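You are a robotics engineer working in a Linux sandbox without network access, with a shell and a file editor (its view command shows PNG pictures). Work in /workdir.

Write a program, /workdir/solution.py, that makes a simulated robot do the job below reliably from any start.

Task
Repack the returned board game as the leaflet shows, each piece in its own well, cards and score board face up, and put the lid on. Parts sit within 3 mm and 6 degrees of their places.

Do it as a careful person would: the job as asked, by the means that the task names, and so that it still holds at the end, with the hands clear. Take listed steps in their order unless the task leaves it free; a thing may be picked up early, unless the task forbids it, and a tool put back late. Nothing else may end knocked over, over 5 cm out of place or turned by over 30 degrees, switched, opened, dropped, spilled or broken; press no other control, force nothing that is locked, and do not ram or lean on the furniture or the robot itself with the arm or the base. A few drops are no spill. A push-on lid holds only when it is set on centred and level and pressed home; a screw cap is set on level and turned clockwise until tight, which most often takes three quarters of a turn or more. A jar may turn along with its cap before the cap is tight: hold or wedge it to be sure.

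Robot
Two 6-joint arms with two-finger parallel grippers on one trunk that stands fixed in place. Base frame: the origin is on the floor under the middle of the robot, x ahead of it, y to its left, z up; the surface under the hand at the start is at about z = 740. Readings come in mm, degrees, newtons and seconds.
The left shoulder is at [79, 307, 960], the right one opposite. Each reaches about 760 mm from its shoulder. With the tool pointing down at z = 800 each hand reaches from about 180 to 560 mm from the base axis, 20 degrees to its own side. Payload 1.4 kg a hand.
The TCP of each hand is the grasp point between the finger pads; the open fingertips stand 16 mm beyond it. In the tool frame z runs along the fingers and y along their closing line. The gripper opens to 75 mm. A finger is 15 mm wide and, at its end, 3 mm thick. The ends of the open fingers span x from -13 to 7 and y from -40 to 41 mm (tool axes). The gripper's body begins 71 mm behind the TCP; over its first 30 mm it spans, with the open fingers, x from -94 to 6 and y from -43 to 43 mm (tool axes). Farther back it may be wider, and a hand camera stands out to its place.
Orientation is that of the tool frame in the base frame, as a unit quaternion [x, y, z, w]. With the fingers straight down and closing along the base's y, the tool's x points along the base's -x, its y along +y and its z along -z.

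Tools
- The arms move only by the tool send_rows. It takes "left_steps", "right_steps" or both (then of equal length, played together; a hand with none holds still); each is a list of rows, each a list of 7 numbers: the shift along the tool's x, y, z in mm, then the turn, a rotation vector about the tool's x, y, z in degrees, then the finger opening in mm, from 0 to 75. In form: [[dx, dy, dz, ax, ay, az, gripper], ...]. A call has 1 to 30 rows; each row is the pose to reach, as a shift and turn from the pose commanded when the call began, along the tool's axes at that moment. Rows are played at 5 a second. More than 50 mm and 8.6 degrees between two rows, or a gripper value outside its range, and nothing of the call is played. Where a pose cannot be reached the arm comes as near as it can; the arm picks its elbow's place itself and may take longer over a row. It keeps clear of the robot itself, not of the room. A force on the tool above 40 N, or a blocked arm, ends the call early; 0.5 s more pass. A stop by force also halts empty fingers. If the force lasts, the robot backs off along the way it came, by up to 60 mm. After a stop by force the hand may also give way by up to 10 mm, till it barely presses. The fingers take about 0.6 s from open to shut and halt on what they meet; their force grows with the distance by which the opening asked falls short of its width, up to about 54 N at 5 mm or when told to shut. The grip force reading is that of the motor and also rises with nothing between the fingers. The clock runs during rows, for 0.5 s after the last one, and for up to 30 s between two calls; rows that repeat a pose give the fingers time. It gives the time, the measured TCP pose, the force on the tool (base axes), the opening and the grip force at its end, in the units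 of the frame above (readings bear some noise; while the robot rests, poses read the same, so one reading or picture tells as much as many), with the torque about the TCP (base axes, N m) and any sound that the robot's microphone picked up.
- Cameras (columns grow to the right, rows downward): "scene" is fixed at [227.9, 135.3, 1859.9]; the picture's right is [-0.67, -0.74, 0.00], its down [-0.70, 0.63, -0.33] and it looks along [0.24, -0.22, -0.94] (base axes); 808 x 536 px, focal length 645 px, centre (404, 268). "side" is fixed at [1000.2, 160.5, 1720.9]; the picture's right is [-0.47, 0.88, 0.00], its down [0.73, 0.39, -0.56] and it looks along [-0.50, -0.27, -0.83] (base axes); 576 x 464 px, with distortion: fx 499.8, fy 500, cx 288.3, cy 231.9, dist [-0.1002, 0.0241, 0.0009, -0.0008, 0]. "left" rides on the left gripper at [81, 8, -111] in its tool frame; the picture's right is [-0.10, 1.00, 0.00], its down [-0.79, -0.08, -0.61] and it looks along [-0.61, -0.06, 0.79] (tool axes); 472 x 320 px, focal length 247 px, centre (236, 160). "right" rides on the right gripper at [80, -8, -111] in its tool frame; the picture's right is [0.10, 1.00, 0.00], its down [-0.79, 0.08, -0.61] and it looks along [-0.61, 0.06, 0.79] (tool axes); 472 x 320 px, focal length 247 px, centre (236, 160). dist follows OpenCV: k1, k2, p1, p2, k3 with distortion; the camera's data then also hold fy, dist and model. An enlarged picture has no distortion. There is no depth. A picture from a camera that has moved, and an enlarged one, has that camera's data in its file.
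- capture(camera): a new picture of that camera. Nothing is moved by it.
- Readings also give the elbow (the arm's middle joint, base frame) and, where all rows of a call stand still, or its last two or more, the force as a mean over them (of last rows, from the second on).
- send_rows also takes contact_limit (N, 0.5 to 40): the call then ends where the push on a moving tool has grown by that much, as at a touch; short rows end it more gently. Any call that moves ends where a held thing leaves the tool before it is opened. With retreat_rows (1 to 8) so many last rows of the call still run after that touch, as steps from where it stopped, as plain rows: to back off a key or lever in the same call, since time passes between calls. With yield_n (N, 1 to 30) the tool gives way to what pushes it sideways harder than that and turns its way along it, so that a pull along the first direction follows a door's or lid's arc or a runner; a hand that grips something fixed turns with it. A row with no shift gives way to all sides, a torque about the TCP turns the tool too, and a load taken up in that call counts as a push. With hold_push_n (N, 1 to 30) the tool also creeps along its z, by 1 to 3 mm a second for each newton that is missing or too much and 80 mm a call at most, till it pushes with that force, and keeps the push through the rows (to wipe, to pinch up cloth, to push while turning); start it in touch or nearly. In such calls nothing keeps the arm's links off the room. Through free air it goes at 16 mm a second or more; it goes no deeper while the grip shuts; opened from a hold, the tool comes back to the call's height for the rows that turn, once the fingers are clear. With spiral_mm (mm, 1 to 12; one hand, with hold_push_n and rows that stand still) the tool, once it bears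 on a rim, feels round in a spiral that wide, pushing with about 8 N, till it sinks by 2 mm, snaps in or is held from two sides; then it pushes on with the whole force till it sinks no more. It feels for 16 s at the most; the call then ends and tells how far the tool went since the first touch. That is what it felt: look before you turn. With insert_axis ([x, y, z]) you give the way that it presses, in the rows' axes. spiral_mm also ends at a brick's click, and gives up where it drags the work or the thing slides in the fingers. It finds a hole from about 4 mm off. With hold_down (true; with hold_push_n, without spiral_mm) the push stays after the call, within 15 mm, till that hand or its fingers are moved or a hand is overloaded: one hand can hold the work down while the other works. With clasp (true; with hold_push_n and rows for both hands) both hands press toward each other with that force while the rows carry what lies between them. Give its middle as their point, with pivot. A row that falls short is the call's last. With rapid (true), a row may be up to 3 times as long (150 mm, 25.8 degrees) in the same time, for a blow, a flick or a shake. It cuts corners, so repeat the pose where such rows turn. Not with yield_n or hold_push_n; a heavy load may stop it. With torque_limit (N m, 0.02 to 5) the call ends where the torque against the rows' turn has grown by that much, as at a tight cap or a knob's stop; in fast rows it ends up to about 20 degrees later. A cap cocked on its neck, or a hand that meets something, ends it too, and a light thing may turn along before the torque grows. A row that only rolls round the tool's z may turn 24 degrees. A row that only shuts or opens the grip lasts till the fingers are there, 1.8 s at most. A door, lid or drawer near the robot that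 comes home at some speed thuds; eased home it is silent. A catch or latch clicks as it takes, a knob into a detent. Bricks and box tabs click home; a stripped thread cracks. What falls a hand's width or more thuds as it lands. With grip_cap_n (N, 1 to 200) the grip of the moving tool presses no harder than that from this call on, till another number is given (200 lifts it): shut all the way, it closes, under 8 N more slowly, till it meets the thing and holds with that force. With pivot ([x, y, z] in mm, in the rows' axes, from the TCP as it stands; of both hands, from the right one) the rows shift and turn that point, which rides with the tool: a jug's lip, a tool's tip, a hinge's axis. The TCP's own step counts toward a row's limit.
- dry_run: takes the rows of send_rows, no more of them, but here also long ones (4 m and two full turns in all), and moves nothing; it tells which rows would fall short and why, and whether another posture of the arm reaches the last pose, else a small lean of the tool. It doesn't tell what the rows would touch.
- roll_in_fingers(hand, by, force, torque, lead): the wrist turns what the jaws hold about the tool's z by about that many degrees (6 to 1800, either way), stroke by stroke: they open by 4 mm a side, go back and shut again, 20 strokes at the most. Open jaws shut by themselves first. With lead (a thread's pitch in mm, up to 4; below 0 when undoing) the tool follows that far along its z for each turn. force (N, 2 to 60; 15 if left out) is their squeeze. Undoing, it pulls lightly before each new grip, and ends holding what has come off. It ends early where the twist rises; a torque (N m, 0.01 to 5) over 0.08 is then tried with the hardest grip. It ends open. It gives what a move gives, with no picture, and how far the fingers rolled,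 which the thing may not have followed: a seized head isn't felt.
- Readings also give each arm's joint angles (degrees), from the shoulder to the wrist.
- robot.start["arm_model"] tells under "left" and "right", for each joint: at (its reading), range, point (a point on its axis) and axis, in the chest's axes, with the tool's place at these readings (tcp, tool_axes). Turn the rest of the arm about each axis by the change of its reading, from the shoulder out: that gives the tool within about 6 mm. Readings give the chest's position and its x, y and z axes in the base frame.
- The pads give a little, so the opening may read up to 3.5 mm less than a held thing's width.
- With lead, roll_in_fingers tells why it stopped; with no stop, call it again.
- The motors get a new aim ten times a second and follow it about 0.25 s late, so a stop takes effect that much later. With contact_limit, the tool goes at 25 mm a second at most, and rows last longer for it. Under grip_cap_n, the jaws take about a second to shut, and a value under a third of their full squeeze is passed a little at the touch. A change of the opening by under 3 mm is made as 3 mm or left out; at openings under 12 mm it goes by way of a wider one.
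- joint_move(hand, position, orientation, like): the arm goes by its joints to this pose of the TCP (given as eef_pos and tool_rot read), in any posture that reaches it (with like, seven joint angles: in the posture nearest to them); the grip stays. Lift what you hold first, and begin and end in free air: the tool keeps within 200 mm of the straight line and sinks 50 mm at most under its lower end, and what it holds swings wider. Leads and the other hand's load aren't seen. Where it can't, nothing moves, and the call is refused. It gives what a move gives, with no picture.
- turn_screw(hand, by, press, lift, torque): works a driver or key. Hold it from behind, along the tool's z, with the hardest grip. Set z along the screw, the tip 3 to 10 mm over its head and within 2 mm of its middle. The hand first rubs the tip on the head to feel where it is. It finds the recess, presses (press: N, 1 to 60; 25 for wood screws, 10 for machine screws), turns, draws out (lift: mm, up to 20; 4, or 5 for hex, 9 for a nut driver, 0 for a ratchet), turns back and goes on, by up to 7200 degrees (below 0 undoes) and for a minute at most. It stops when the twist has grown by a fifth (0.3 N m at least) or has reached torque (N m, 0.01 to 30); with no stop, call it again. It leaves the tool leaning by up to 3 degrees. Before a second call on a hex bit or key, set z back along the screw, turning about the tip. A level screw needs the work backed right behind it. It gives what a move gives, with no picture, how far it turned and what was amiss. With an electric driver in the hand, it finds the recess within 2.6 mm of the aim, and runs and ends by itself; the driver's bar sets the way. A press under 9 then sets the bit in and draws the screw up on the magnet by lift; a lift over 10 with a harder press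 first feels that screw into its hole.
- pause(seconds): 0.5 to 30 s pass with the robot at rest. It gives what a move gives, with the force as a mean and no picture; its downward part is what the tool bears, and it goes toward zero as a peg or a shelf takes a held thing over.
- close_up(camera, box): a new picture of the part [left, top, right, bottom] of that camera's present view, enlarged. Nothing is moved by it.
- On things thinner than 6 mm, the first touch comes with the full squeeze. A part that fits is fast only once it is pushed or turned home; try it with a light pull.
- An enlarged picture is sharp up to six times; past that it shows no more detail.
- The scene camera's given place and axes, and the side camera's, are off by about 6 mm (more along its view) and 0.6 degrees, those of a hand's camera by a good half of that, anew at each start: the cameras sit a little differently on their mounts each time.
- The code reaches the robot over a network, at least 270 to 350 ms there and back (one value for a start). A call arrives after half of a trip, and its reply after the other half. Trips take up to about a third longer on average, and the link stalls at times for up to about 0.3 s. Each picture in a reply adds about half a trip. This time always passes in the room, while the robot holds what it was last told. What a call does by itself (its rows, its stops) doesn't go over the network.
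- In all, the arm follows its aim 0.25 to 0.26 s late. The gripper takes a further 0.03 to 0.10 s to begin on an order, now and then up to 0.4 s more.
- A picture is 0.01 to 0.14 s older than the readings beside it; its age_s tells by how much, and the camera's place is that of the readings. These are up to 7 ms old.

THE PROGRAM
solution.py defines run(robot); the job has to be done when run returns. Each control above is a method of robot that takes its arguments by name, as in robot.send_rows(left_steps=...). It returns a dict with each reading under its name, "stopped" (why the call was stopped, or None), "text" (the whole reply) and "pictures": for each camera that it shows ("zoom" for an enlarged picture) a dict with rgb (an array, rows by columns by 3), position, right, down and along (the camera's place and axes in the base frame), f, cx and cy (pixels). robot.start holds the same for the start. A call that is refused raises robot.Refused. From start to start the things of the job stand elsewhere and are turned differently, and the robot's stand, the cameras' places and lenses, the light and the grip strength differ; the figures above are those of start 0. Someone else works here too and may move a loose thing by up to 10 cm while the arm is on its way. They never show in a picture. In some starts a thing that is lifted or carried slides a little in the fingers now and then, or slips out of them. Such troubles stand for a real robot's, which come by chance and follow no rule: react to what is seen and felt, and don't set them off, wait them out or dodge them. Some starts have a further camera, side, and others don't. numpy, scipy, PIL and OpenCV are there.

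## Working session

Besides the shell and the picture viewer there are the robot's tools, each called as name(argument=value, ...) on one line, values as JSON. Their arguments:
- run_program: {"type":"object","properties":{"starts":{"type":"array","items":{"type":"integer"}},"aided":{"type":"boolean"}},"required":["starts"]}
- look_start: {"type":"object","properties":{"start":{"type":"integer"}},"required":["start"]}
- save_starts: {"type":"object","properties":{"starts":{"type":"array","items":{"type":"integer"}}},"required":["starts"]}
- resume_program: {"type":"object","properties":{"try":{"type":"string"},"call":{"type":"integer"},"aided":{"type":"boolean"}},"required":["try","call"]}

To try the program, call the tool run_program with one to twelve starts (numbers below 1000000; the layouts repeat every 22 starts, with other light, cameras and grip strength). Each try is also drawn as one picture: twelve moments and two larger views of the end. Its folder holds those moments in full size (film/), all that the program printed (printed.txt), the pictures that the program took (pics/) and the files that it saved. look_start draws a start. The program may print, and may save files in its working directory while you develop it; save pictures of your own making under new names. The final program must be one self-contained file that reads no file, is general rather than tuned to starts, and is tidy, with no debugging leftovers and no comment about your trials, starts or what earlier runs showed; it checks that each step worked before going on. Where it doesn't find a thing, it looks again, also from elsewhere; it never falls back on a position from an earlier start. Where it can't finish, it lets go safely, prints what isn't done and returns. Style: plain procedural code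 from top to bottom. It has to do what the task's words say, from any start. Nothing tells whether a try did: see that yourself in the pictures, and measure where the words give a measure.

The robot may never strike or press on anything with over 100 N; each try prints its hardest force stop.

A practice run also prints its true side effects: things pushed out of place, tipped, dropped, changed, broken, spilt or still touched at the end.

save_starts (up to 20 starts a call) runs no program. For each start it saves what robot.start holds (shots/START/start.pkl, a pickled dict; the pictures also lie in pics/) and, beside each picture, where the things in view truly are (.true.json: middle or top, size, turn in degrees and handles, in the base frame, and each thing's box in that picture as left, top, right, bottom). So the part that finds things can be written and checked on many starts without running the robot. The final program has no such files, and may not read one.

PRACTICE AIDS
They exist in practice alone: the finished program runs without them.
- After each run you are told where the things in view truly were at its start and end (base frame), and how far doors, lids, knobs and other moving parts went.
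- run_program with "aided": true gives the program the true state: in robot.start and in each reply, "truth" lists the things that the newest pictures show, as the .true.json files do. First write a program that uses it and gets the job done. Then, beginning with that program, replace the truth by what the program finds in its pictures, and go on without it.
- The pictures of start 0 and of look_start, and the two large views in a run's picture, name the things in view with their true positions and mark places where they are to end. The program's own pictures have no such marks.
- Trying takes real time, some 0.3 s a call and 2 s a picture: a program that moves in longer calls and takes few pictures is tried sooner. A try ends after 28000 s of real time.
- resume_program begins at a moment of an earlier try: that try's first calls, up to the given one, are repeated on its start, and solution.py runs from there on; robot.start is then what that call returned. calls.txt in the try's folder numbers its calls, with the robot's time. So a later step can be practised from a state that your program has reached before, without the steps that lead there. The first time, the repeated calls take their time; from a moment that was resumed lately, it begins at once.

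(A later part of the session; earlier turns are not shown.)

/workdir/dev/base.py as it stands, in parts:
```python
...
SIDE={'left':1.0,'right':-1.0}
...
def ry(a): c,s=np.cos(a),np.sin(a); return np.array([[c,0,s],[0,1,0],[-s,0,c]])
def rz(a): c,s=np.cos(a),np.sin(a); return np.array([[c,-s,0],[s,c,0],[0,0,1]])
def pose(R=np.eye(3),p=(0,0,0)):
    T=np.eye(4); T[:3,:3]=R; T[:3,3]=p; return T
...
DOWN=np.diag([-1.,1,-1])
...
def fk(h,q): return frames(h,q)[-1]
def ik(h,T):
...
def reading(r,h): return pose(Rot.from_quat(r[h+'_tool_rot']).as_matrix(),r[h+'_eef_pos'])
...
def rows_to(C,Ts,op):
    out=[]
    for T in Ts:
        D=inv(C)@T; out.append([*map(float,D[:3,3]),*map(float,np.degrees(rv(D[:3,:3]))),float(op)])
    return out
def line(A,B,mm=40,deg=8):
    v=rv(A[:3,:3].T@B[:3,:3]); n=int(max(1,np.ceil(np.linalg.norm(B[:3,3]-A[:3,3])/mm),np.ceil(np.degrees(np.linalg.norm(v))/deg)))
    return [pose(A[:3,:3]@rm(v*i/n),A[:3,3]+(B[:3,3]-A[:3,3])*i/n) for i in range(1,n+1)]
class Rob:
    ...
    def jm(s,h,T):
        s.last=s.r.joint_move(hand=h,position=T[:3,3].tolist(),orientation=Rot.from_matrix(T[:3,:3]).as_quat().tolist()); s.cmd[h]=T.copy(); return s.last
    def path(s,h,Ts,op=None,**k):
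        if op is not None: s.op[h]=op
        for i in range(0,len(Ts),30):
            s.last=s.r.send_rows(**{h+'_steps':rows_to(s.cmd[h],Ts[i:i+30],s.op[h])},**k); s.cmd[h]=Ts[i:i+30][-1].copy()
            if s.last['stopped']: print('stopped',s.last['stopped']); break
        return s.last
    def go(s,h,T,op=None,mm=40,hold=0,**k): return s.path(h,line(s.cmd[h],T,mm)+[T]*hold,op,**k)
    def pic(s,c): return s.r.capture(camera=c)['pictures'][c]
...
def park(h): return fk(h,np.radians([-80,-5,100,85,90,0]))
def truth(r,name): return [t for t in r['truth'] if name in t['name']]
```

```bash
cd /workdir; python3 - <<'E'
import sys,os; sys.path.insert(0,'/workdir/dev')
from base import *
D=pickle.load(open('runs/'+sorted(os.listdir('runs'))[-1]+'/data.pkl','rb'))
Rr=rz(-np.arctan2(280,360)); g={}
for tag,T,C,M,t in D:
    e=np.r_[Rr@(M[:3,3]-T[:3,3]),np.degrees(ik('right',M)-ik('right',T))]; g.setdefault(tag,[]).append(e)
for k,v in g.items():
    v=np.array(v)
    if k=='settle': print(v)
    elif k=='down': print(v[:,0].reshape(4,10)); print(v[:,1].reshape(4,10)); print(v[:,2].reshape(4,10))
    else: print(k,'mean',v.mean(0),'sd',v.std(0))
E
```

```text
[[-3.48  0.18 -2.1  -0.04  0.21  0.18  0.52 -0.37 -0.84]
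 [-1.78  0.25 -2.1  -0.03  0.11  0.31  0.01 -0.29 -0.48]
 [-1.84  0.17 -2.1  -0.04  0.1   0.34 -0.   -0.29 -0.49]
 [-1.84  0.17 -2.   -0.04  0.09  0.33  0.02 -0.29 -0.49]
 [-1.84  0.17 -1.9  -0.04  0.09  0.31  0.04 -0.29 -0.49]
 [-1.84  0.17 -1.9  -0.04  0.09  0.31  0.04 -0.29 -0.49]
 [10.75  3.31 -0.85 -0.1  -0.63  0.9  -3.09 -1.12  0.72]
 [ 1.18  1.76  1.25 -0.05  0.19 -0.77  0.27 -0.62  0.44]
 [ 1.26  1.69  1.25 -0.04 -0.13 -0.16 -0.13 -0.58  0.44]
 [ 1.26  1.69  1.25 -0.04 -0.13 -0.16 -0.13 -0.58  0.44]
 [ 1.26  1.69  1.15 -0.04 -0.14 -0.11 -0.16 -0.58  0.44]
 [ 1.26  1.69  1.15 -0.04 -0.14 -0.11 -0.16 -0.58  0.44]]
plain mean [-0.52 -0.14 -1.08 -0.04  0.14  0.01  0.05 -0.18 -0.41] sd [1.53 0.76 1.91 0.08 0.36 0.41 0.49 0.29 0.22]
int0 mean [-0.76 -0.23 -0.6  -0.04  0.04  0.07  0.08 -0.01  0.05] sd [1.09 0.83 1.41 0.07 0.27 0.39 0.29 0.26 0.29]
int1 mean [ 0.48  0.02  0.51 -0.01  0.04 -0.2   0.09 -0.02  0.05] sd [1.14 0.59 1.16 0.05 0.24 0.4  0.28 0.25 0.25]
int2 mean [ 0.12 -0.21  0.16 -0.03  0.03 -0.1   0.07  0.    0.08] sd [1.01 0.22 1.08 0.07 0.25 0.5  0.37 0.26 0.22]
int3 mean [-0.66  0.13 -0.59  0.01  0.02  0.12  0.02  0.01  0.09] sd [1.   0.34 0.78 0.08 0.22 0.47 0.35 0.24 0.25]
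dith1 mean [-0.11 -0.2   0.03 -0.02  0.03 -0.06  0.07  0.03  0.02] sd [1.08 0.51 0.87 0.07 0.1  0.32 0.11 0.18 0.19]
dith2 mean [-0.1  -0.04 -0.11  0.01  0.09 -0.13  0.12  0.03 -0.01] sd [1.21 0.34 1.3  0.05 0.19 0.48 0.26 0.05 0.06]
dith3 mean [ 0.39 -0.19  0.14 -0.02  0.12 -0.24  0.12  0.    0.02] sd [1.11 0.36 1.14 0.06 0.1  0.33 0.13 0.17 0.17]
side4 mean [-0.62 -0.49  1.51  0.1  -0.04 -0.25  0.45  0.59  0.61] sd [0.53 0.44 1.1  0.07 0.21 0.43 0.36 0.13 0.11]
side8 mean [-1.06 -0.48  0.41  0.07 -0.05  0.02  0.26  0.49  0.56] sd [0.5  0.42 0.72 0.13 0.14 0.24 0.16 0.26 0.2 ]
[[ 0.31 -0.68 -1.93 -1.24 -0.43 -1.1  -0.89 -1.61 -0.35 -1.16]
 [-0.12 -0.62 -2.18 -1.46 -1.41 -1.63 -0.93 -0.42 -1.6  -0.91]
 [ 0.15 -0.99 -1.11 -1.8  -0.68 -0.42 -1.05 -1.06 -0.95 -0.16]
 [ 1.11  0.15  0.31 -1.26 -1.14 -0.82 -0.63 -0.49 -1.58 -1.19]]
[[-0.75 -0.87 -0.53 -0.94 -0.55 -0.92 -0.82 -0.77 -0.61 -1.  ]
 [-1.3  -1.29 -0.84 -0.89 -0.68 -0.63 -0.54 -1.19 -0.91 -0.68]
 [-0.62 -0.62 -1.42 -1.01 -0.87 -1.19 -1.84 -1.2  -1.54 -1.02]
 [-0.86 -0.62 -0.75 -1.3  -1.14 -0.89 -0.65 -0.63 -1.05 -0.72]]
[[-1.7 -0.7 -1.6 -0.4  0.8  0.5  0.4  0.4  2.   1.2]
 [-1.4 -0.2 -1.1 -0.4 -0.4  0.5  1.6  2.4  1.5  2.1]
 [ 0.1  0.2  1.1  0.7  1.9  1.8  1.9  1.4  2.1  2.7]
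 [ 0.4  1.4  1.7  0.6  0.3  1.5  1.6  2.5  1.2  1.5]]
```

```bash
cd /workdir; cat > dev/h18.py <<'E'
from base import *
OFF={'left':np.radians([-0.72,0.11,0.6,2.06,2.02,-0.4]),'right':np.radians([-0.66,0.03,0.49,0.25,0.63,2.68])}
def cmd(h,T): return fk(h,ik(h,T)-OFF[h])
def tru(h,M): return fk(h,ik(h,M)+OFF[h])
def tp(t,z=740): return pose(rz(np.radians(t['yaw'])),(*t['centre'][:2],z))
def up(T,d): return pose(p=(0,0,d))@T
E
cat > solution.py <<'E'
import sys; sys.path.insert(0,'/workdir/dev')
from h18 import *
def run(robot):
    R=Rob(robot); f=open('log.txt','w')
    def st(tag,*names):
        r=robot.capture(camera='scene')
        print(tag,[(t['centre'],t['yaw'],t['tilt']) for n in names for t in truth(r,n)],[(tru(h,reading(R.last,h))[:3,3],R.last[h+'_wrist_force'],R.last[h+'_gripper_width']) for h in SIDE],file=f,flush=True); return r
    for h in SIDE: R.jm(h,park(h))
    r=st('start','box','lid'); B=tp(truth(r,'box')[0]); L=tp(truth(r,'lid')[0])
    h='right'
    G=pose(DOWN,(0,-74,48))
    R.jm(h,cmd(h,up(B@G,60))); R.go(h,cmd(h,up(B@G,60)),24,hold=3); R.go(h,cmd(h,B@G),mm=15,hold=2); R.go(h,R.cmd[h],0,hold=5); st('grip','box')
    B2=pose(rz(np.radians(80)),(290,-80,740))
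    R.path(h,[cmd(h,T@G) for T in line(B,B2,6,3)]+[cmd(h,B2@G)]*3); st('drag','box')
    R.go(h,R.cmd[h],24,hold=4); R.go(h,cmd(h,up(B2@G,70)),mm=15,hold=1); st('rel','box')
    # lid: press on top and drag
    T=pose(rz(0.)@ry(-.2)@DOWN,(535,-290,772+16))
    R.go(h,cmd(h,up(T,70)),75,hold=2); R.go(h,cmd(h,up(T,-12)),mm=10,hold=2); st('press','lid')
    T2=pose(T[:3,:3],(475,-290,788)); R.path(h,[cmd(h,up(t,-12)) for t in line(T,T2,6)]+[cmd(h,up(T2,-12))]*2); st('drag -x','lid')
    T3=pose(rz(.4)@T[:3,:3],(475,-290,788)); R.path(h,[cmd(h,up(t,-12)) for t in line(T2,T3,6,2)]+[cmd(h,up(T3,-12))]*2); st('turn','lid')
    T4=pose(T3[:3,:3],(475,-190,788)); R.path(h,[cmd(h,up(t,-12)) for t in line(T3,T4,6,2)]+[cmd(h,up(T4,-12))]*2); st('drag +y','lid')
    R.go(h,cmd(h,up(T4,60)),mm=15,hold=1); r=st('up','lid')
    L=tp(truth(r,'lid')[0])
    if L[1,0]<0: L=L@pose(rz(np.pi))
    # clasp: straight edges of the open fingers against the short sides
    def grip(h,gap):
        s=SIDE[h]; Rm=rz(np.pi if s<0 else 0)@DOWN
        return pose(Rm,(s*(113+7+gap),0,22))
    print([np.degrees(ik(h,L@grip(h,0))) if ik(h,L@grip(h,0)) is not None else None for h in SIDE],file=f,flush=True)
    def grip(h,gap):
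        s=SIDE[h]; Rm=ry(np.radians(20*s))@rz(-np.pi/2)@DOWN
        return pose(Rm,(s*(113+2+gap),0,0)+np.array([0,0,8])-Rm@[0,0,16])
    print([np.degrees(ik(h,L@grip(h,0))) if ik(h,L@grip(h,0)) is not None else None for h in SIDE],file=f,flush=True)
    for h in SIDE:
        R.go(h,R.cmd[h],0,hold=4); R.jm(h,cmd(h,up(L@grip(h,15),70))); R.go(h,cmd(h,L@grip(h,15)),mm=15,hold=1)
    def both(Ls,gaps):
        Ts={h:[cmd(h,l@grip(h,g)) for l,g in zip(Ls,gaps)] for h in SIDE}
        R.last=robot.send_rows(**{h+'_steps':rows_to(R.cmd[h],Ts[h],R.op[h]) for h in SIDE})
        for h in SIDE: R.cmd[h]=Ts[h][-1]
        print(R.last['stopped'],file=f)
    both([L]*14,list(np.linspace(15,-20,12))+[-20]*2); st('clasp','lid')
    Ls=line(L,up(L,50),6); both(Ls+Ls[-1:]*2,[-20]*30); st('lift','lid'); R.pic('left'); R.pic('right')
    L2=up(L,50)@pose(rz(.4)); Ls=line(up(L,50),L2,6,2); both(Ls+Ls[-1:]*2,[-20]*30); st('turn','lid')
    Ls=line(L2,up(L2,-50),6,2); both(Ls+Ls[-1:]*2,[-20]*30); st('down','lid')
    both([up(L2,-50)]*8,np.linspace(-20,15,8)); st('open','lid')
    for h in SIDE: R.go(h,up(R.cmd[h],80))
E
```

```text
(no output)
```

run_program(starts=[18], aided=true)

```text
start 18: the program crashed; ended at 49 s after 25 calls; force stops 0; side effects: none; picture: runs/011_start18/film.png
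truly, at the start (base frame, mm): blue game box middle [413.0, -58.0, 764.0], turned 11.0 degrees; game pawn middle [515.0, 106.0, 756.0], turned 36.0 degrees; game pawn middle [640.0, 43.0, 756.0], turned -170.0 degrees; game pawn middle [314.0, 286.0, 756.0], turned 8.0 degrees; game pawn middle [531.0, 294.0, 756.0], turned 124.0 degrees; game die middle [387.0, 75.0, 749.0], turned 54.0 degrees; game die middle [575.0, 147.0, 749.0], turned 41.0 degrees; sand timer middle [479.0, 172.0, 775.0], turned -115.0 degrees; token tub middle [491.0, 374.0, 753.0], turned -122.0 degrees; card pack middle [389.0, 201.0, 749.0], turned -171.0 degrees; card pack middle [653.0, 287.0, 749.0], turned 153.0 degrees; score board middle [364.0, -389.0, 746.0], turned 157.0 degrees; picture lid middle [572.0, -299.0, 756.0], turned -86.0 degrees
truly, at the end (base frame, mm): blue game box middle [292.0, -77.0, 764.0], turned 77.0 degrees; game pawn middle [515.0, 106.0, 756.0], turned 36.0 degrees; game pawn middle [640.0, 43.0, 756.0], turned -170.0 degrees; game pawn middle [314.0, 286.0, 756.0], turned 8.0 degrees; game pawn middle [531.0, 294.0, 756.0], turned 124.0 degrees; game die middle [378.0, 81.0, 749.0], turned 28.0 degrees; game die middle [575.0, 147.0, 749.0], turned 41.0 degrees; sand timer middle [479.0, 172.0, 775.0], turned -115.0 degrees; token tub middle [491.0, 374.0, 753.0], turned -122.0 degrees; card pack middle [389.0, 201.0, 749.0], turned -171.0 degrees; card pack middle [653.0, 287.0, 749.0], turned 153.0 degrees; score board middle [364.0, -389.0, 746.0], turned 157.0 degrees; picture lid middle [514.0, -208.0, 756.0], turned -83.0 degrees; leaflet middle [816.0, -65.0, 873.0], turned -94.0 degrees
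Traceback (most recent call last):
  File "solution.py", line 35, in run
    R.go(h,R.cmd[h],0,hold=4); R.jm(h,cmd(h,up(L@grip(h,15),70))); R.go(h,cmd(h,L@grip(h,15)),mm=15,hold=1)
                                      ~~~^^^^^^^^^^^^^^^^^^^^^^^
  File "/workdir/dev/h18.py", line 3, in cmd
    def cmd(h,T): return fk(h,ik(h,T)-OFF[h])
                              ~~~~~~~^~~~~~~
TypeError: unsupported operand type(s) for -: 'NoneType' and 'float'
```

```bash
cd /workdir; cat runs/$(ls runs | tail -1)/log.txt | sed 's/array//g'; ls runs | tail -1
```

```text
start [([413.0, -58.0, 764.0], 11.0, 0), ([572.0, -299.0, 756.0], -86.0, 0)] [(([  84.18,  492.04, 1020.26]), [1.3, 3.7, 1.1], 75.1), (([  92.06, -499.01, 1018.42]), [2.1, -4.5, 2.5], 75.1)]
grip [([412.0, -55.0, 764.0], 12.0, 0)] [(([  84.19,  491.54, 1020.35]), [0.4, 2.6, 0.8], 75.1), (([ 427.32, -131.44,  790.48]), [0.6, 0.5, 3.1], 1.5)]
drag [([292.0, -77.0, 764.0], 77.0, 0)] [(([  84.18,  491.45, 1020.38]), [0.6, 1.6, 0.7], 75.1), (([362.38, -93.55, 790.79]), [2.8, 2.8, 5.6], 1.5)]
rel [([292.0, -77.0, 764.0], 77.0, 0)] [(([  84.18,  491.45, 1020.38]), [0.6, 1.1, 0.6], 75.1), (([362.71, -94.55, 856.31]), [0.8, 0.2, -2.5], 23.7)]
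press [([572.0, -299.0, 756.0], -86.0, 0)] [(([  84.28,  491.36, 1020.38]), [-0.2, 0.8, -0.5], 75.1), (([ 531.63, -290.63,  784.59]), [-0.2, -0.8, 13.5], 74.7)]
drag -x [([549.0, -299.0, 756.0], -86.0, 0)] [(([  84.18,  491.35, 1020.38]), [0.8, 1.1, 0.8], 75.1), (([ 502.09, -290.61,  784.99]), [6.7, -1.0, 10.7], 75.1)]
turn [([537.0, -296.0, 756.0], -84.0, 0)] [(([  84.28,  491.26, 1020.38]), [0.0, 0.5, -0.7], 75.1), (([ 499.33, -285.9 ,  785.3 ]), [2.0, 0.3, 11.0], 74.7)]
drag +y [([514.0, -209.0, 756.0], -83.0, 0)] [(([  84.28,  491.26, 1020.38]), [0.9, 0.5, 0.0], 75.1), (([ 481.39, -194.9 ,  785.92]), [-2.9, -5.7, 14.5], 74.4)]
up [([514.0, -208.0, 756.0], -83.0, 0)] [(([  84.28,  491.26, 1020.38]), [0.0, 0.0, -0.1], 75.1), (([ 475.16, -192.32,  846.36]), [1.6, -1.0, -3.3], 75.1)]
[None, ([-8.49, 58.68, 67.18, 54.14, 90.  , 74.51])]
[None, ([ -8.61,  80.53,  25.61,  79.45,  70.77, -16.56])]
011_start18
```

```bash
cd /workdir; ls; ls dev runs; cat dev/base.py
```

```text
dev
pics
runs
shots
solution.py
start0
v
dev:
__pycache__
base.py
boxviews.pkl
fit1.pkl
geo1.py
h18.py
kin0.py
kin1.pkl
mont.py
t1.py
t2.py
t3.py
t4.py
t5.py
t6.py
tab.py
vis0.py

runs:
003_start4
004_start4
005_start1
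005_start2
005_start6
006_start1
007_start18
007_start9
008_start18
009_start18
010_start18
011_start18
import numpy as np, cv2, pickle, time
from scipy.spatial.transform import Rotation as Rot
np.set_printoptions(precision=2,suppress=True,linewidth=170)
SIDE={'left':1.0,'right':-1.0}
def rx(a): c,s=np.cos(a),np.sin(a); return np.array([[1,0,0],[0,c,-s],[0,s,c]])
def ry(a): c,s=np.cos(a),np.sin(a); return np.array([[c,0,s],[0,1,0],[-s,0,c]])
def rz(a): c,s=np.cos(a),np.sin(a); return np.array([[c,-s,0],[s,c,0],[0,0,1]])
def pose(R=np.eye(3),p=(0,0,0)):
    T=np.eye(4); T[:3,:3]=R; T[:3,3]=p; return T
def inv(T): return pose(T[:3,:3].T,-T[:3,:3].T@T[:3,3])
def rv(R): return cv2.Rodrigues(np.ascontiguousarray(R))[0].ravel()
def rm(v): return cv2.Rodrigues(np.asarray(v,float))[0]
DOWN=np.diag([-1.,1,-1])
LO=np.radians([-148,-88,2,-88,2,-118]); HI=np.radians([173,118,175,88,178,118])
def frames(h,q):
    s=SIDE[h]
    F=[pose(rz(-s*q[0]),(60,300*s,960))]
    F.append(F[-1]@pose(ry(q[1]),(20,0,0)))
    F.append(F[-1]@pose(ry(q[2]-np.pi/2),(0,0,264)))
    F.append(F[-1]@pose(ry(q[3]-np.pi/2),(245,0,60)))
    F.append(F[-1]@pose(rx(s*(q[4]-np.pi/2)),(0,0,-74)))
    F.append(F[-1]@pose(rz(s*q[5]),(0,0,0)))
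    F.append(F[-1]@pose(DOWN,(-44,0,-166.3)))
    return F
def fk(h,q): return frames(h,q)[-1]
def ik(h,T):
    s=SIDE[h]; R=T[:3,:3]@DOWN
    w=T[:3,3]-R@np.array([-44,0,-166.3])-np.array([60,300*s,960])
    az=np.arctan2(w[1],w[0])
    M=rz(-az)@R
    b=np.arcsin(np.clip(-M[1,2],-1,1)); a=np.arctan2(M[0,2],M[2,2]); c=np.arctan2(M[1,0],M[1,1])
    r=np.hypot(w[0],w[1])-20+74*np.sin(a); z=w[2]+74*np.cos(a)
    L1,L2=264,np.hypot(245,60); d=np.hypot(r,z)
    ce=(d*d-L1*L1-L2*L2)/(2*L1*L2)
    if abs(ce)>1: return None
    e=np.arccos(ce); q1=np.arctan2(r,z)-np.arctan2(L2*np.sin(e),L1+L2*np.cos(e))
    q2=e+np.arctan2(60,245)
    return np.array([-s*az,q1,q2,a+np.pi-q1-q2,np.pi/2+s*b,s*c])
def reading(r,h): return pose(Rot.from_quat(r[h+'_tool_rot']).as_matrix(),r[h+'_eef_pos'])
def joints(r,h): return np.radians(np.delete(r[h+'_joint angles'],2))
def rows_to(C,Ts,op):
    out=[]
    for T in Ts:
        D=inv(C)@T; out.append([*map(float,D[:3,3]),*map(float,np.degrees(rv(D[:3,:3]))),float(op)])
    return out
def line(A,B,mm=40,deg=8):
    v=rv(A[:3,:3].T@B[:3,:3]); n=int(max(1,np.ceil(np.linalg.norm(B[:3,3]-A[:3,3])/mm),np.ceil(np.degrees(np.linalg.norm(v))/deg)))
    return [pose(A[:3,:3]@rm(v*i/n),A[:3,3]+(B[:3,3]-A[:3,3])*i/n) for i in range(1,n+1)]
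class Rob:
    def __init__(s,robot):
        s.r=robot; s.last=robot.start; s.cmd={h:reading(robot.start,h) for h in SIDE}; s.op={h:75. for h in SIDE}; s.log=[]
    def jm(s,h,T):
        s.last=s.r.joint_move(hand=h,position=T[:3,3].tolist(),orientation=Rot.from_matrix(T[:3,:3]).as_quat().tolist()); s.cmd[h]=T.copy(); return s.last
    def path(s,h,Ts,op=None,**k):
        if op is not None: s.op[h]=op
        for i in range(0,len(Ts),30):
            s.last=s.r.send_rows(**{h+'_steps':rows_to(s.cmd[h],Ts[i:i+30],s.op[h])},**k); s.cmd[h]=Ts[i:i+30][-1].copy()
            if s.last['stopped']: print('stopped',s.last['stopped']); break
        return s.last
    def go(s,h,T,op=None,mm=40,hold=0,**k): return s.path(h,line(s.cmd[h],T,mm)+[T]*hold,op,**k)
    def pic(s,c): return s.r.capture(camera=c)['pictures'][c]
    def zoom(s,c,b): return s.r.close_up(camera=c,box=[float(x) for x in b])['pictures']['zoom']
def proj(c,P):
    d=np.asarray(P,float)-c['position']; z=d@c['along']
    return np.stack([c['cx']+c['f']*(d@c['right'])/z,c['cy']+c['f']*(d@c['down'])/z],-1)
def park(h): return fk(h,np.radians([-80,-5,100,85,90,0]))
def truth(r,name): return [t for t in r['truth'] if name in t['name']]
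```

```bash
cd /workdir; cat dev/vis0.py; cat dev/mont.py; cat dev/t3.py; cat dev/h18.py; cat solution.py
```

```text
from base import *
def campose(c): return pose(np.stack([c['right'],c['down'],c['along']],1)@np.eye(3),c['position'])
def ortho(T):
    u,_,vt=np.linalg.svd(T[:3,:3]); return pose(u@vt,T[:3,3])
def ap(T,P): return np.asarray(P,float)@T[:3,:3].T+T[:3,3]
def ex(d): return pose(rm(d[3:]),d[:3])
def lg(T): return np.r_[T[:3,3],rv(T[:3,:3])]
def pix(c,Pc): return np.stack([c['cx']+c['f']*Pc[...,0]/Pc[...,2],c['cy']+c['f']*Pc[...,1]/Pc[...,2]],-1)
G=dict(ztop=22.,wall=2.,cardx0=-64,cardx1=14,cardy=32,tubx=78,tuby=32,timx=62,timy=-17,diex0=46,diex1=82,diey=-50,px0=-85,px1=-54,px2=-23,px3=8,py=-43,gap=1.2)
def seg(a,b,n,step=3):
    a,b=np.array(a,float),np.array(b,float); L=np.linalg.norm(b-a); k=max(2,int(L/step+.37)); t=(np.arange(k)+.5)/k
    t=(1.5+t*(L-3))/L
    return np.c_[a+t[:,None]*(b-a),np.tile(n,(k,1))]
def rectangle(x,y,z,hx,hy,step=3):
    return np.vstack([seg((x+hx,y-hy,z),(x+hx,y+hy,z),(1,0,0),step),seg((x-hx,y-hy,z),(x-hx,y+hy,z),(-1,0,0),step),seg((x-hx,y+hy,z),(x+hx,y+hy,z),(0,1,0),step),seg((x-hx,y-hy,z),(x+hx,y-hy,z),(0,-1,0),step)])
def circle(x,y,z,r,k):
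    a=np.arange(k)*2*np.pi/k; n=np.c_[np.cos(a),np.sin(a),0*a]; return np.c_[n*r+[x,y,z],n]
def boxmodel(g=G):
    z=g['ztop']; e=g['gap']; w=g['wall']
    W=[rectangle(g['cardx0'],g['cardy'],z,33+e,22.5+e,4),rectangle(g['cardx1'],g['cardy'],z,33+e,22.5+e,4),circle(g['tubx'],g['tuby'],z,18+e,36),rectangle(g['timx'],g['timy'],z,35+e,11+e,4)]
    W+=[rectangle(g['diex%d'%i],g['diey'],z,9+e,9+e) for i in (0,1)]+[circle(g['px%d'%i],g['py'],z,9+e,24) for i in range(4)]
    W=np.vstack(W)
    parts=[(W,0),(rectangle(0,0,z,110-w,75-w,4),1),(rectangle(0,0,48,110-w,75-w,4),2),(rectangle(0,0,48,110,75,4),3),(rectangle(0,0,0,110,75,4),4)]
    return np.vstack([p for p,k in parts]),np.concatenate([np.full(len(p),k) for p,k in parts])
CUE=np.array([[.5,.5,0],[-.8,0,.3],[-.8,0,.3],[.7,.3,-.6],[.7,.3,-.8]])
def hits(P,C,lo,hi):
    d=C-P; d=np.where(np.abs(d)<1e-9,1e-9,d); a=(np.array(lo)-P)/d; b=(np.array(hi)-P)/d
    t0=np.minimum(a,b).max(1); t1=np.maximum(a,b).min(1); return (t1>np.maximum(t0,0))&(t0<1)
def boxvis(M,K,C):
    P,N=M[:,:3],M[:,3:]; out=((C-P)*N).sum(1)>0
    v=np.where((K==1)|(K==3),~out,np.where(K==0,True,out))
    t=(48-P[:,2])/(C[2]-P[:,2]); X=P+t[:,None]*(C-P)
    v&=(K>1)|((np.abs(X[:,0])<107)&(np.abs(X[:,1])<72))
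    for s in (1,-1):
        for lo,hi in (((101,1,22.5),(107,63,46)),((90,1,22.5),(107,6.5,46)),((90,57.5,22.5),(107,63,46))):
            l,h=np.array(lo,float),np.array(hi,float)
            if s<0: l[0],h[0]=-hi[0],-lo[0]
            v&=(K>1)|~hits(P,C,l,h)
    # the rim seen against the insert only where insert lies behind it
    t=(22-P[:,2])/(P[:,2]-C[2]); X=P+t[:,None]*(P-C)
    v&=(K!=2)|((np.abs(X[:,0])<106)&(np.abs(X[:,1])<71))
    return v
def fingers(op):
    out=[]
    for s in (1,-1):
        V=[(x,s*(op/2+y),z) for x,z,t in ((1,17,3),(-5,17,3),(7,8,4),(-14,8,5),(7,-50,19),(7,-75,19),(-97,-68,19),(-97,-80,19)) for y in (-1,t)]
        out.append(np.array(V,float))
    out.append(np.array([(x,y,z) for x in (-100,8) for y in (-62,62) for z in (-70,-110)],float))
    return out
def handmask(c,Tct,op,grow=4):
    m=np.zeros(c['rgb'].shape[:2],np.uint8)
    for V in fingers(op): cv2.fillConvexPoly(m,cv2.convexHull(pix(c,ap(Tct,V)).round().astype(np.int32)),1)
    return cv2.dilate(m,np.ones((2*grow+1,)*2,np.uint8))
def logim(c): return np.log(c['rgb'].astype(np.float32)+12)
def samp(im,U): 
    U=U.astype(np.float32); sh=U.shape[:-1]
    return cv2.remap(im,U[...,0].reshape(sh[0],-1)-.5,U[...,1].reshape(sh[0],-1)-.5,cv2.INTER_LINEAR,borderMode=cv2.BORDER_REPLICATE).reshape(*sh,*im.shape[2:])
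def edges(c,T,M,K,mask):
    C=inv(T)[:3,3]; v=boxvis(M,K,C); Pc=ap(T,M[:,:3]); v&=Pc[:,2]>20
    U=pix(c,Pc); H,W=mask.shape
    v&=(U[:,0]>3)&(U[:,0]<W-3)&(U[:,1]>3)&(U[:,1]<H-3)
    i=np.flatnonzero(v); i=i[mask[U[i,1].astype(int),U[i,0].astype(int)]==0]
    P=M[i,:3]; N=M[i,3:]; tn=np.cross([0,0,1.],N)
    t=pix(c,ap(T,P+.5*tn))-U[i]; t/=np.linalg.norm(t,axis=1)[:,None]; n=np.c_[t[:,1],-t[:,0]]
    n*=np.sign(((pix(c,ap(T,P+.5*N))-U[i])*n).sum(1))[:,None]
    return i,U[i],n
def coarse(c,L,T,M,K,mask,R=40):
    B=cv2.GaussianBlur(L,(0,0),1.8); gx=cv2.Sobel(B,cv2.CV_32F,1,0)/8*(1-mask[...,None]); gy=cv2.Sobel(B,cv2.CV_32F,0,1)/8*(1-mask[...,None])
    gx=np.pad(gx,((R+2,R+2),(R+2,R+2),(0,0))); gy=np.pad(gy,((R+2,R+2),(R+2,R+2),(0,0)))
    best=None
    for a in (-.07,-.035,0,.035,.07):
      for sc in (.96,1,1.04):
        T1=T@pose(rz(a)); T1[:3,3]*=sc; i,U,n=edges(c,T1,M,K,mask*0); S=0
        for k,u,nn in zip(K[i][::2],U[::2].astype(int),n[::2]):
            sl=(slice(u[1]+2,u[1]+2*R+3,2),slice(u[0]+2,u[0]+2*R+3,2))
            S=S+np.clip(gx[sl]@(CUE[k]*nn[0]).astype(np.float32)+gy[sl]@(CUE[k]*nn[1]).astype(np.float32),-.02,.07)
        j=np.unravel_index(S.argmax(),S.shape)
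        if best is None or S[j]>best[0]:
            d=np.array([j[1]*2-R,j[0]*2-R]); u=U.mean(0); r0=np.r_[(u-[c['cx'],c['cy']])/c['f'],1]; r1=r0+np.r_[d/c['f'],0]
            best=(S[j],pose(rm(np.cross(r0,r1)/np.linalg.norm(r0)/np.linalg.norm(r1)))@T1)
    return best[1]
def measure(L,U,n,cue,R):
    s=np.arange(-R-1,R+1.01,.5); t=np.c_[-n[:,1],n[:,0]]
    pr=sum(samp(L,U[:,None]+s[None,:,None]*n[:,None]+o*t[:,None]) for o in (-1,0,1))/3
    g=(2*(pr[:,4:]-pr[:,:-4])/(pr[:,4:]+pr[:,:-4])*cue[:,None]).sum(-1); s=s[2:-2]
    w=np.minimum(g,.3+.2*g)*np.exp(-.5*(s/R)**2); j=np.clip(w.argmax(1),1,len(s)-2); k=np.arange(len(j))
    st=g[k,j]; g=((pr[:,4:]-pr[:,:-4])*(cue/pr[k,j+2])[:,None]).sum(-1)
    for _ in range(3): j=np.clip(j+np.stack([g[k,j-1],g[k,j],g[k,j+1]]).argmax(0)-1,1,len(s)-2)
    a,b,cc=g[k,j-1],g[k,j],g[k,j+1]; den=np.minimum(a-2*b+cc,-1e-6)
    return s[j]+.5*np.clip(.5*(a-cc)/den,-1,1),st
def fitbox(c,T,mask,g=G,Rs=(8,8,6,5,4,3,2.5,2.5),do_coarse=True):
    M,K=boxmodel(g); L=logim(c); Lb=cv2.GaussianBlur(c['rgb'].astype(np.float32)+12,(0,0),.7)
    if do_coarse: T=coarse(c,L,T,M,K,mask)
    for R in Rs:
        i,U,n=edges(c,T,M,K,mask); d,st=measure(Lb,U,n,CUE[K[i]],R)
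        tgt=(U*n).sum(1)+d; w0=np.clip((st-.04)/.15,0,1)
        for it in range(3):
            Pc=ap(T,M[i,:3]); r=tgt-(pix(c,Pc)*n).sum(1)
            gc=np.c_[n,-(n*Pc[:,:2]).sum(1)/Pc[:,2]]*(c['f']/Pc[:,2])[:,None]; go=gc@T[:3,:3]
            J=np.c_[go,np.cross(M[i,:3],go)]
            w=w0/(1+(r/(R/5))**2)
            Hs=J.T@(J*w[:,None]); T=T@ex(np.linalg.solve(Hs+np.diag([1e-2]*3+[10]*3),J.T@(w*r)))
    return T,dict(i=i,n=n,tgt=tgt,w=w,r=r,U=U,K=K[i],H=Hs,q=np.mean((np.abs(r)<1)&(w0>.3)))
def draw(c,info,k=1):
    im=cv2.resize(c['rgb'][...,::-1],None,fx=k,fy=k,interpolation=cv2.INTER_CUBIC)
    for u,w in zip(info['U'],info['w']): cv2.circle(im,tuple((u*k).astype(int)),1 if k>1 else 0,(0,255,0) if w>.3 else (0,0,255),-1)
    return im
import sys, cv2, numpy as np
def mont(ims, cols, w=None):
    ims=[cv2.imread(i) if isinstance(i,str) else i for i in ims]
    if w: ims=[cv2.resize(i,(w,int(i.shape[0]*w/i.shape[1])),interpolation=cv2.INTER_AREA if w<i.shape[1] else cv2.INTER_CUBIC) for i in ims]
    H=max(i.shape[0] for i in ims); W=max(i.shape[1] for i in ims)
    rows=(len(ims)+cols-1)//cols
    o=np.zeros((rows*H,cols*W,3),np.uint8)
    for k,i in enumerate(ims):
        o[k//cols*H:k//cols*H+i.shape[0],k%cols*W:k%cols*W+i.shape[1]]=i
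    return o
if __name__=='__main__':
    cv2.imwrite(sys.argv[1],mont(sys.argv[4:],int(sys.argv[2]),int(sys.argv[3]) or None))
import sys,os; sys.path.insert(0,'/workdir/dev')
from vis0 import *
from scipy.optimize import least_squares
res=pickle.load(open('dev/fit1.pkl','rb'))
AX=[2,1,1,1,0,2]
def torques(h,q):
    F=frames(h,q); s=SIDE[h]; sg=[-s,1,1,1,s,s]
    com=[(1,(0,0,132),1.24),(2,(120,0,55),.85),(3,(0,0,-50),.46),(4,(0,0,-20),.35),(5,(-5,0,-70),.65)]
    tau=np.zeros(6)
    for k,p,m in com:
        P=ap(F[k],p)
        for j in range(k+1): tau[j]+=sg[j]*F[j][:3,AX[j]]@np.cross((P-F[j][:3,3])/1000,[0,0,-9.81*m])
    return tau
data={}
for s in res:
  for h in SIDE:
    B=res[s][0]; V=[]; prev=None
    for hh,C,r,c,T,info in res[s][1]:
        if hh!=h: continue
        Twc=ortho(campose(c)); Tct=inv(Twc)@reading(r,h)
        V.append([Twc,Tct,B@inv(T),ik(h,C),np.array(r[h+'_wrist_force'])])
    Tct=V[0][1]@ex(np.mean([lg(inv(V[0][1])@v[1]) for v in V],0))
    Q=np.array([ik(h,v[0]@Tct) for v in V]); Y=[v[2]@Tct for v in V]
    QC=np.array([v[3] for v in V]); dirs=np.sign(np.diff(QC,axis=0,prepend=QC[:1]))
    tau=np.array([torques(h,q) for q in Q]); data[s,h]=(Q,Y,dirs,tau,QC)
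    E=np.array([np.r_[y[:3,3]-fk(h,q)[:3,3],np.degrees(rv(y[:3,:3]@fk(h,q)[:3,:3].T))] for q,y in zip(Q,Y)])
    print(s,h,'raw mean',E.mean(0),'sd',E.std(0))
    def run(name,fe):
        nf=len(fe)
        def f(p):
            dq=np.zeros_like(Q)
            for (j,x),a in zip(fe,p[12:]): dq[:,j]+=a*x
            R=[]
            for q,y in zip(Q+np.radians(dq),Y):
                m=ex(p[:6]*[1,1,1,.0175,.0175,.0175])@fk(h,q)@ex(p[6:12]*[1,1,1,.0175,.0175,.0175])
                R.append(np.r_[y[:3,3]-m[:3,3],np.degrees(rv(y[:3,:3]@m[:3,:3].T))*3])
            return np.r_[np.ravel(R),p[:6]/[3,3,1,.1,.1,.5]*.5,p[6:12]/[4,4,4,.4,.4,.4]*.5,p[12:]/3*.5]
        o=least_squares(f,np.zeros(12+nf)); r=o.fun[:len(Q)*6].reshape(-1,6)/[1,1,1,3,3,3]
        print('  ',name,'rms',np.sqrt((r**2).mean(0)),'| cam',o.x[6:12],'|',o.x[12:]); return r
    one=np.ones(len(Q)); off=[(j,one) for j in range(6)]
    run('off',off)
    gr=[(j,tau[:,j]) for j in (1,2,3,4)]
    run('off+grav',off+gr)
    run('off+grav+dir',off+gr+[(j,dirs[:,j]) for j in range(6)])
    run('off+grav+sgn',off+gr+[(j,np.tanh(tau[:,j]/.03)) for j in (3,4,5)])
    run('off+grav+scale',off+gr+[(j,Q[:,j]-Q[:,j].mean()) for j in range(6)])
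pickle.dump(data,open('dev/kin1.pkl','wb'))
from base import *
OFF={'left':np.radians([-0.72,0.11,0.6,2.06,2.02,-0.4]),'right':np.radians([-0.66,0.03,0.49,0.25,0.63,2.68])}
def cmd(h,T): return fk(h,ik(h,T)-OFF[h])
def tru(h,M): return fk(h,ik(h,M)+OFF[h])
def tp(t,z=740): return pose(rz(np.radians(t['yaw'])),(*t['centre'][:2],z))
def up(T,d): return pose(p=(0,0,d))@T
import sys; sys.path.insert(0,'/workdir/dev')
from h18 import *
def run(robot):
    R=Rob(robot); f=open('log.txt','w')
    def st(tag,*names):
        r=robot.capture(camera='scene')
        print(tag,[(t['centre'],t['yaw'],t['tilt']) for n in names for t in truth(r,n)],[(tru(h,reading(R.last,h))[:3,3],R.last[h+'_wrist_force'],R.last[h+'_gripper_width']) for h in SIDE],file=f,flush=True); return r
    for h in SIDE: R.jm(h,park(h))
    r=st('start','box','lid'); B=tp(truth(r,'box')[0]); L=tp(truth(r,'lid')[0])
    h='right'
    G=pose(DOWN,(0,-74,48))
    R.jm(h,cmd(h,up(B@G,60))); R.go(h,cmd(h,up(B@G,60)),24,hold=3); R.go(h,cmd(h,B@G),mm=15,hold=2); R.go(h,R.cmd[h],0,hold=5); st('grip','box')
    B2=pose(rz(np.radians(80)),(290,-80,740))
    R.path(h,[cmd(h,T@G) for T in line(B,B2,6,3)]+[cmd(h,B2@G)]*3); st('drag','box')
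    R.go(h,R.cmd[h],24,hold=4); R.go(h,cmd(h,up(B2@G,70)),mm=15,hold=1); st('rel','box')
    # lid: press on top and drag
    T=pose(rz(0.)@ry(-.2)@DOWN,(535,-290,772+16))
    R.go(h,cmd(h,up(T,70)),75,hold=2); R.go(h,cmd(h,up(T,-12)),mm=10,hold=2); st('press','lid')
    T2=pose(T[:3,:3],(475,-290,788)); R.path(h,[cmd(h,up(t,-12)) for t in line(T,T2,6)]+[cmd(h,up(T2,-12))]*2); st('drag -x','lid')
    T3=pose(rz(.4)@T[:3,:3],(475,-290,788)); R.path(h,[cmd(h,up(t,-12)) for t in line(T2,T3,6,2)]+[cmd(h,up(T3,-12))]*2); st('turn','lid')
    T4=pose(T3[:3,:3],(475,-190,788)); R.path(h,[cmd(h,up(t,-12)) for t in line(T3,T4,6,2)]+[cmd(h,up(T4,-12))]*2); st('drag +y','lid')
    R.go(h,cmd(h,up(T4,60)),mm=15,hold=1); r=st('up','lid')
    L=tp(truth(r,'lid')[0])
    if L[1,0]<0: L=L@pose(rz(np.pi))
    # clasp: straight edges of the open fingers against the short sides
    def grip(h,gap):
        s=SIDE[h]; Rm=rz(np.pi if s<0 else 0)@DOWN
        return pose(Rm,(s*(113+7+gap),0,22))
    print([np.degrees(ik(h,L@grip(h,0))) if ik(h,L@grip(h,0)) is not None else None for h in SIDE],file=f,flush=True)
    def grip(h,gap):
        s=SIDE[h]; Rm=ry(np.radians(20*s))@rz(-np.pi/2)@DOWN
        return pose(Rm,(s*(113+2+gap),0,0)+np.array([0,0,8])-Rm@[0,0,16])
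    print([np.degrees(ik(h,L@grip(h,0))) if ik(h,L@grip(h,0)) is not None else None for h in SIDE],file=f,flush=True)
    for h in SIDE:
        R.go(h,R.cmd[h],0,hold=4); R.jm(h,cmd(h,up(L@grip(h,15),70))); R.go(h,cmd(h,L@grip(h,15)),mm=15,hold=1)
    def both(Ls,gaps):
        Ts={h:[cmd(h,l@grip(h,g)) for l,g in zip(Ls,gaps)] for h in SIDE}
        R.last=robot.send_rows(**{h+'_steps':rows_to(R.cmd[h],Ts[h],R.op[h]) for h in SIDE})
        for h in SIDE: R.cmd[h]=Ts[h][-1]
        print(R.last['stopped'],file=f)
    both([L]*14,list(np.linspace(15,-20,12))+[-20]*2); st('clasp','lid')
    Ls=line(L,up(L,50),6); both(Ls+Ls[-1:]*2,[-20]*30); st('lift','lid'); R.pic('left'); R.pic('right')
    L2=up(L,50)@pose(rz(.4)); Ls=line(up(L,50),L2,6,2); both(Ls+Ls[-1:]*2,[-20]*30); st('turn','lid')
    Ls=line(L2,up(L2,-50),6,2); both(Ls+Ls[-1:]*2,[-20]*30); st('down','lid')
    both([up(L2,-50)]*8,np.linspace(-20,15,8)); st('open','lid')
    for h in SIDE: R.go(h,up(R.cmd[h],80))
```

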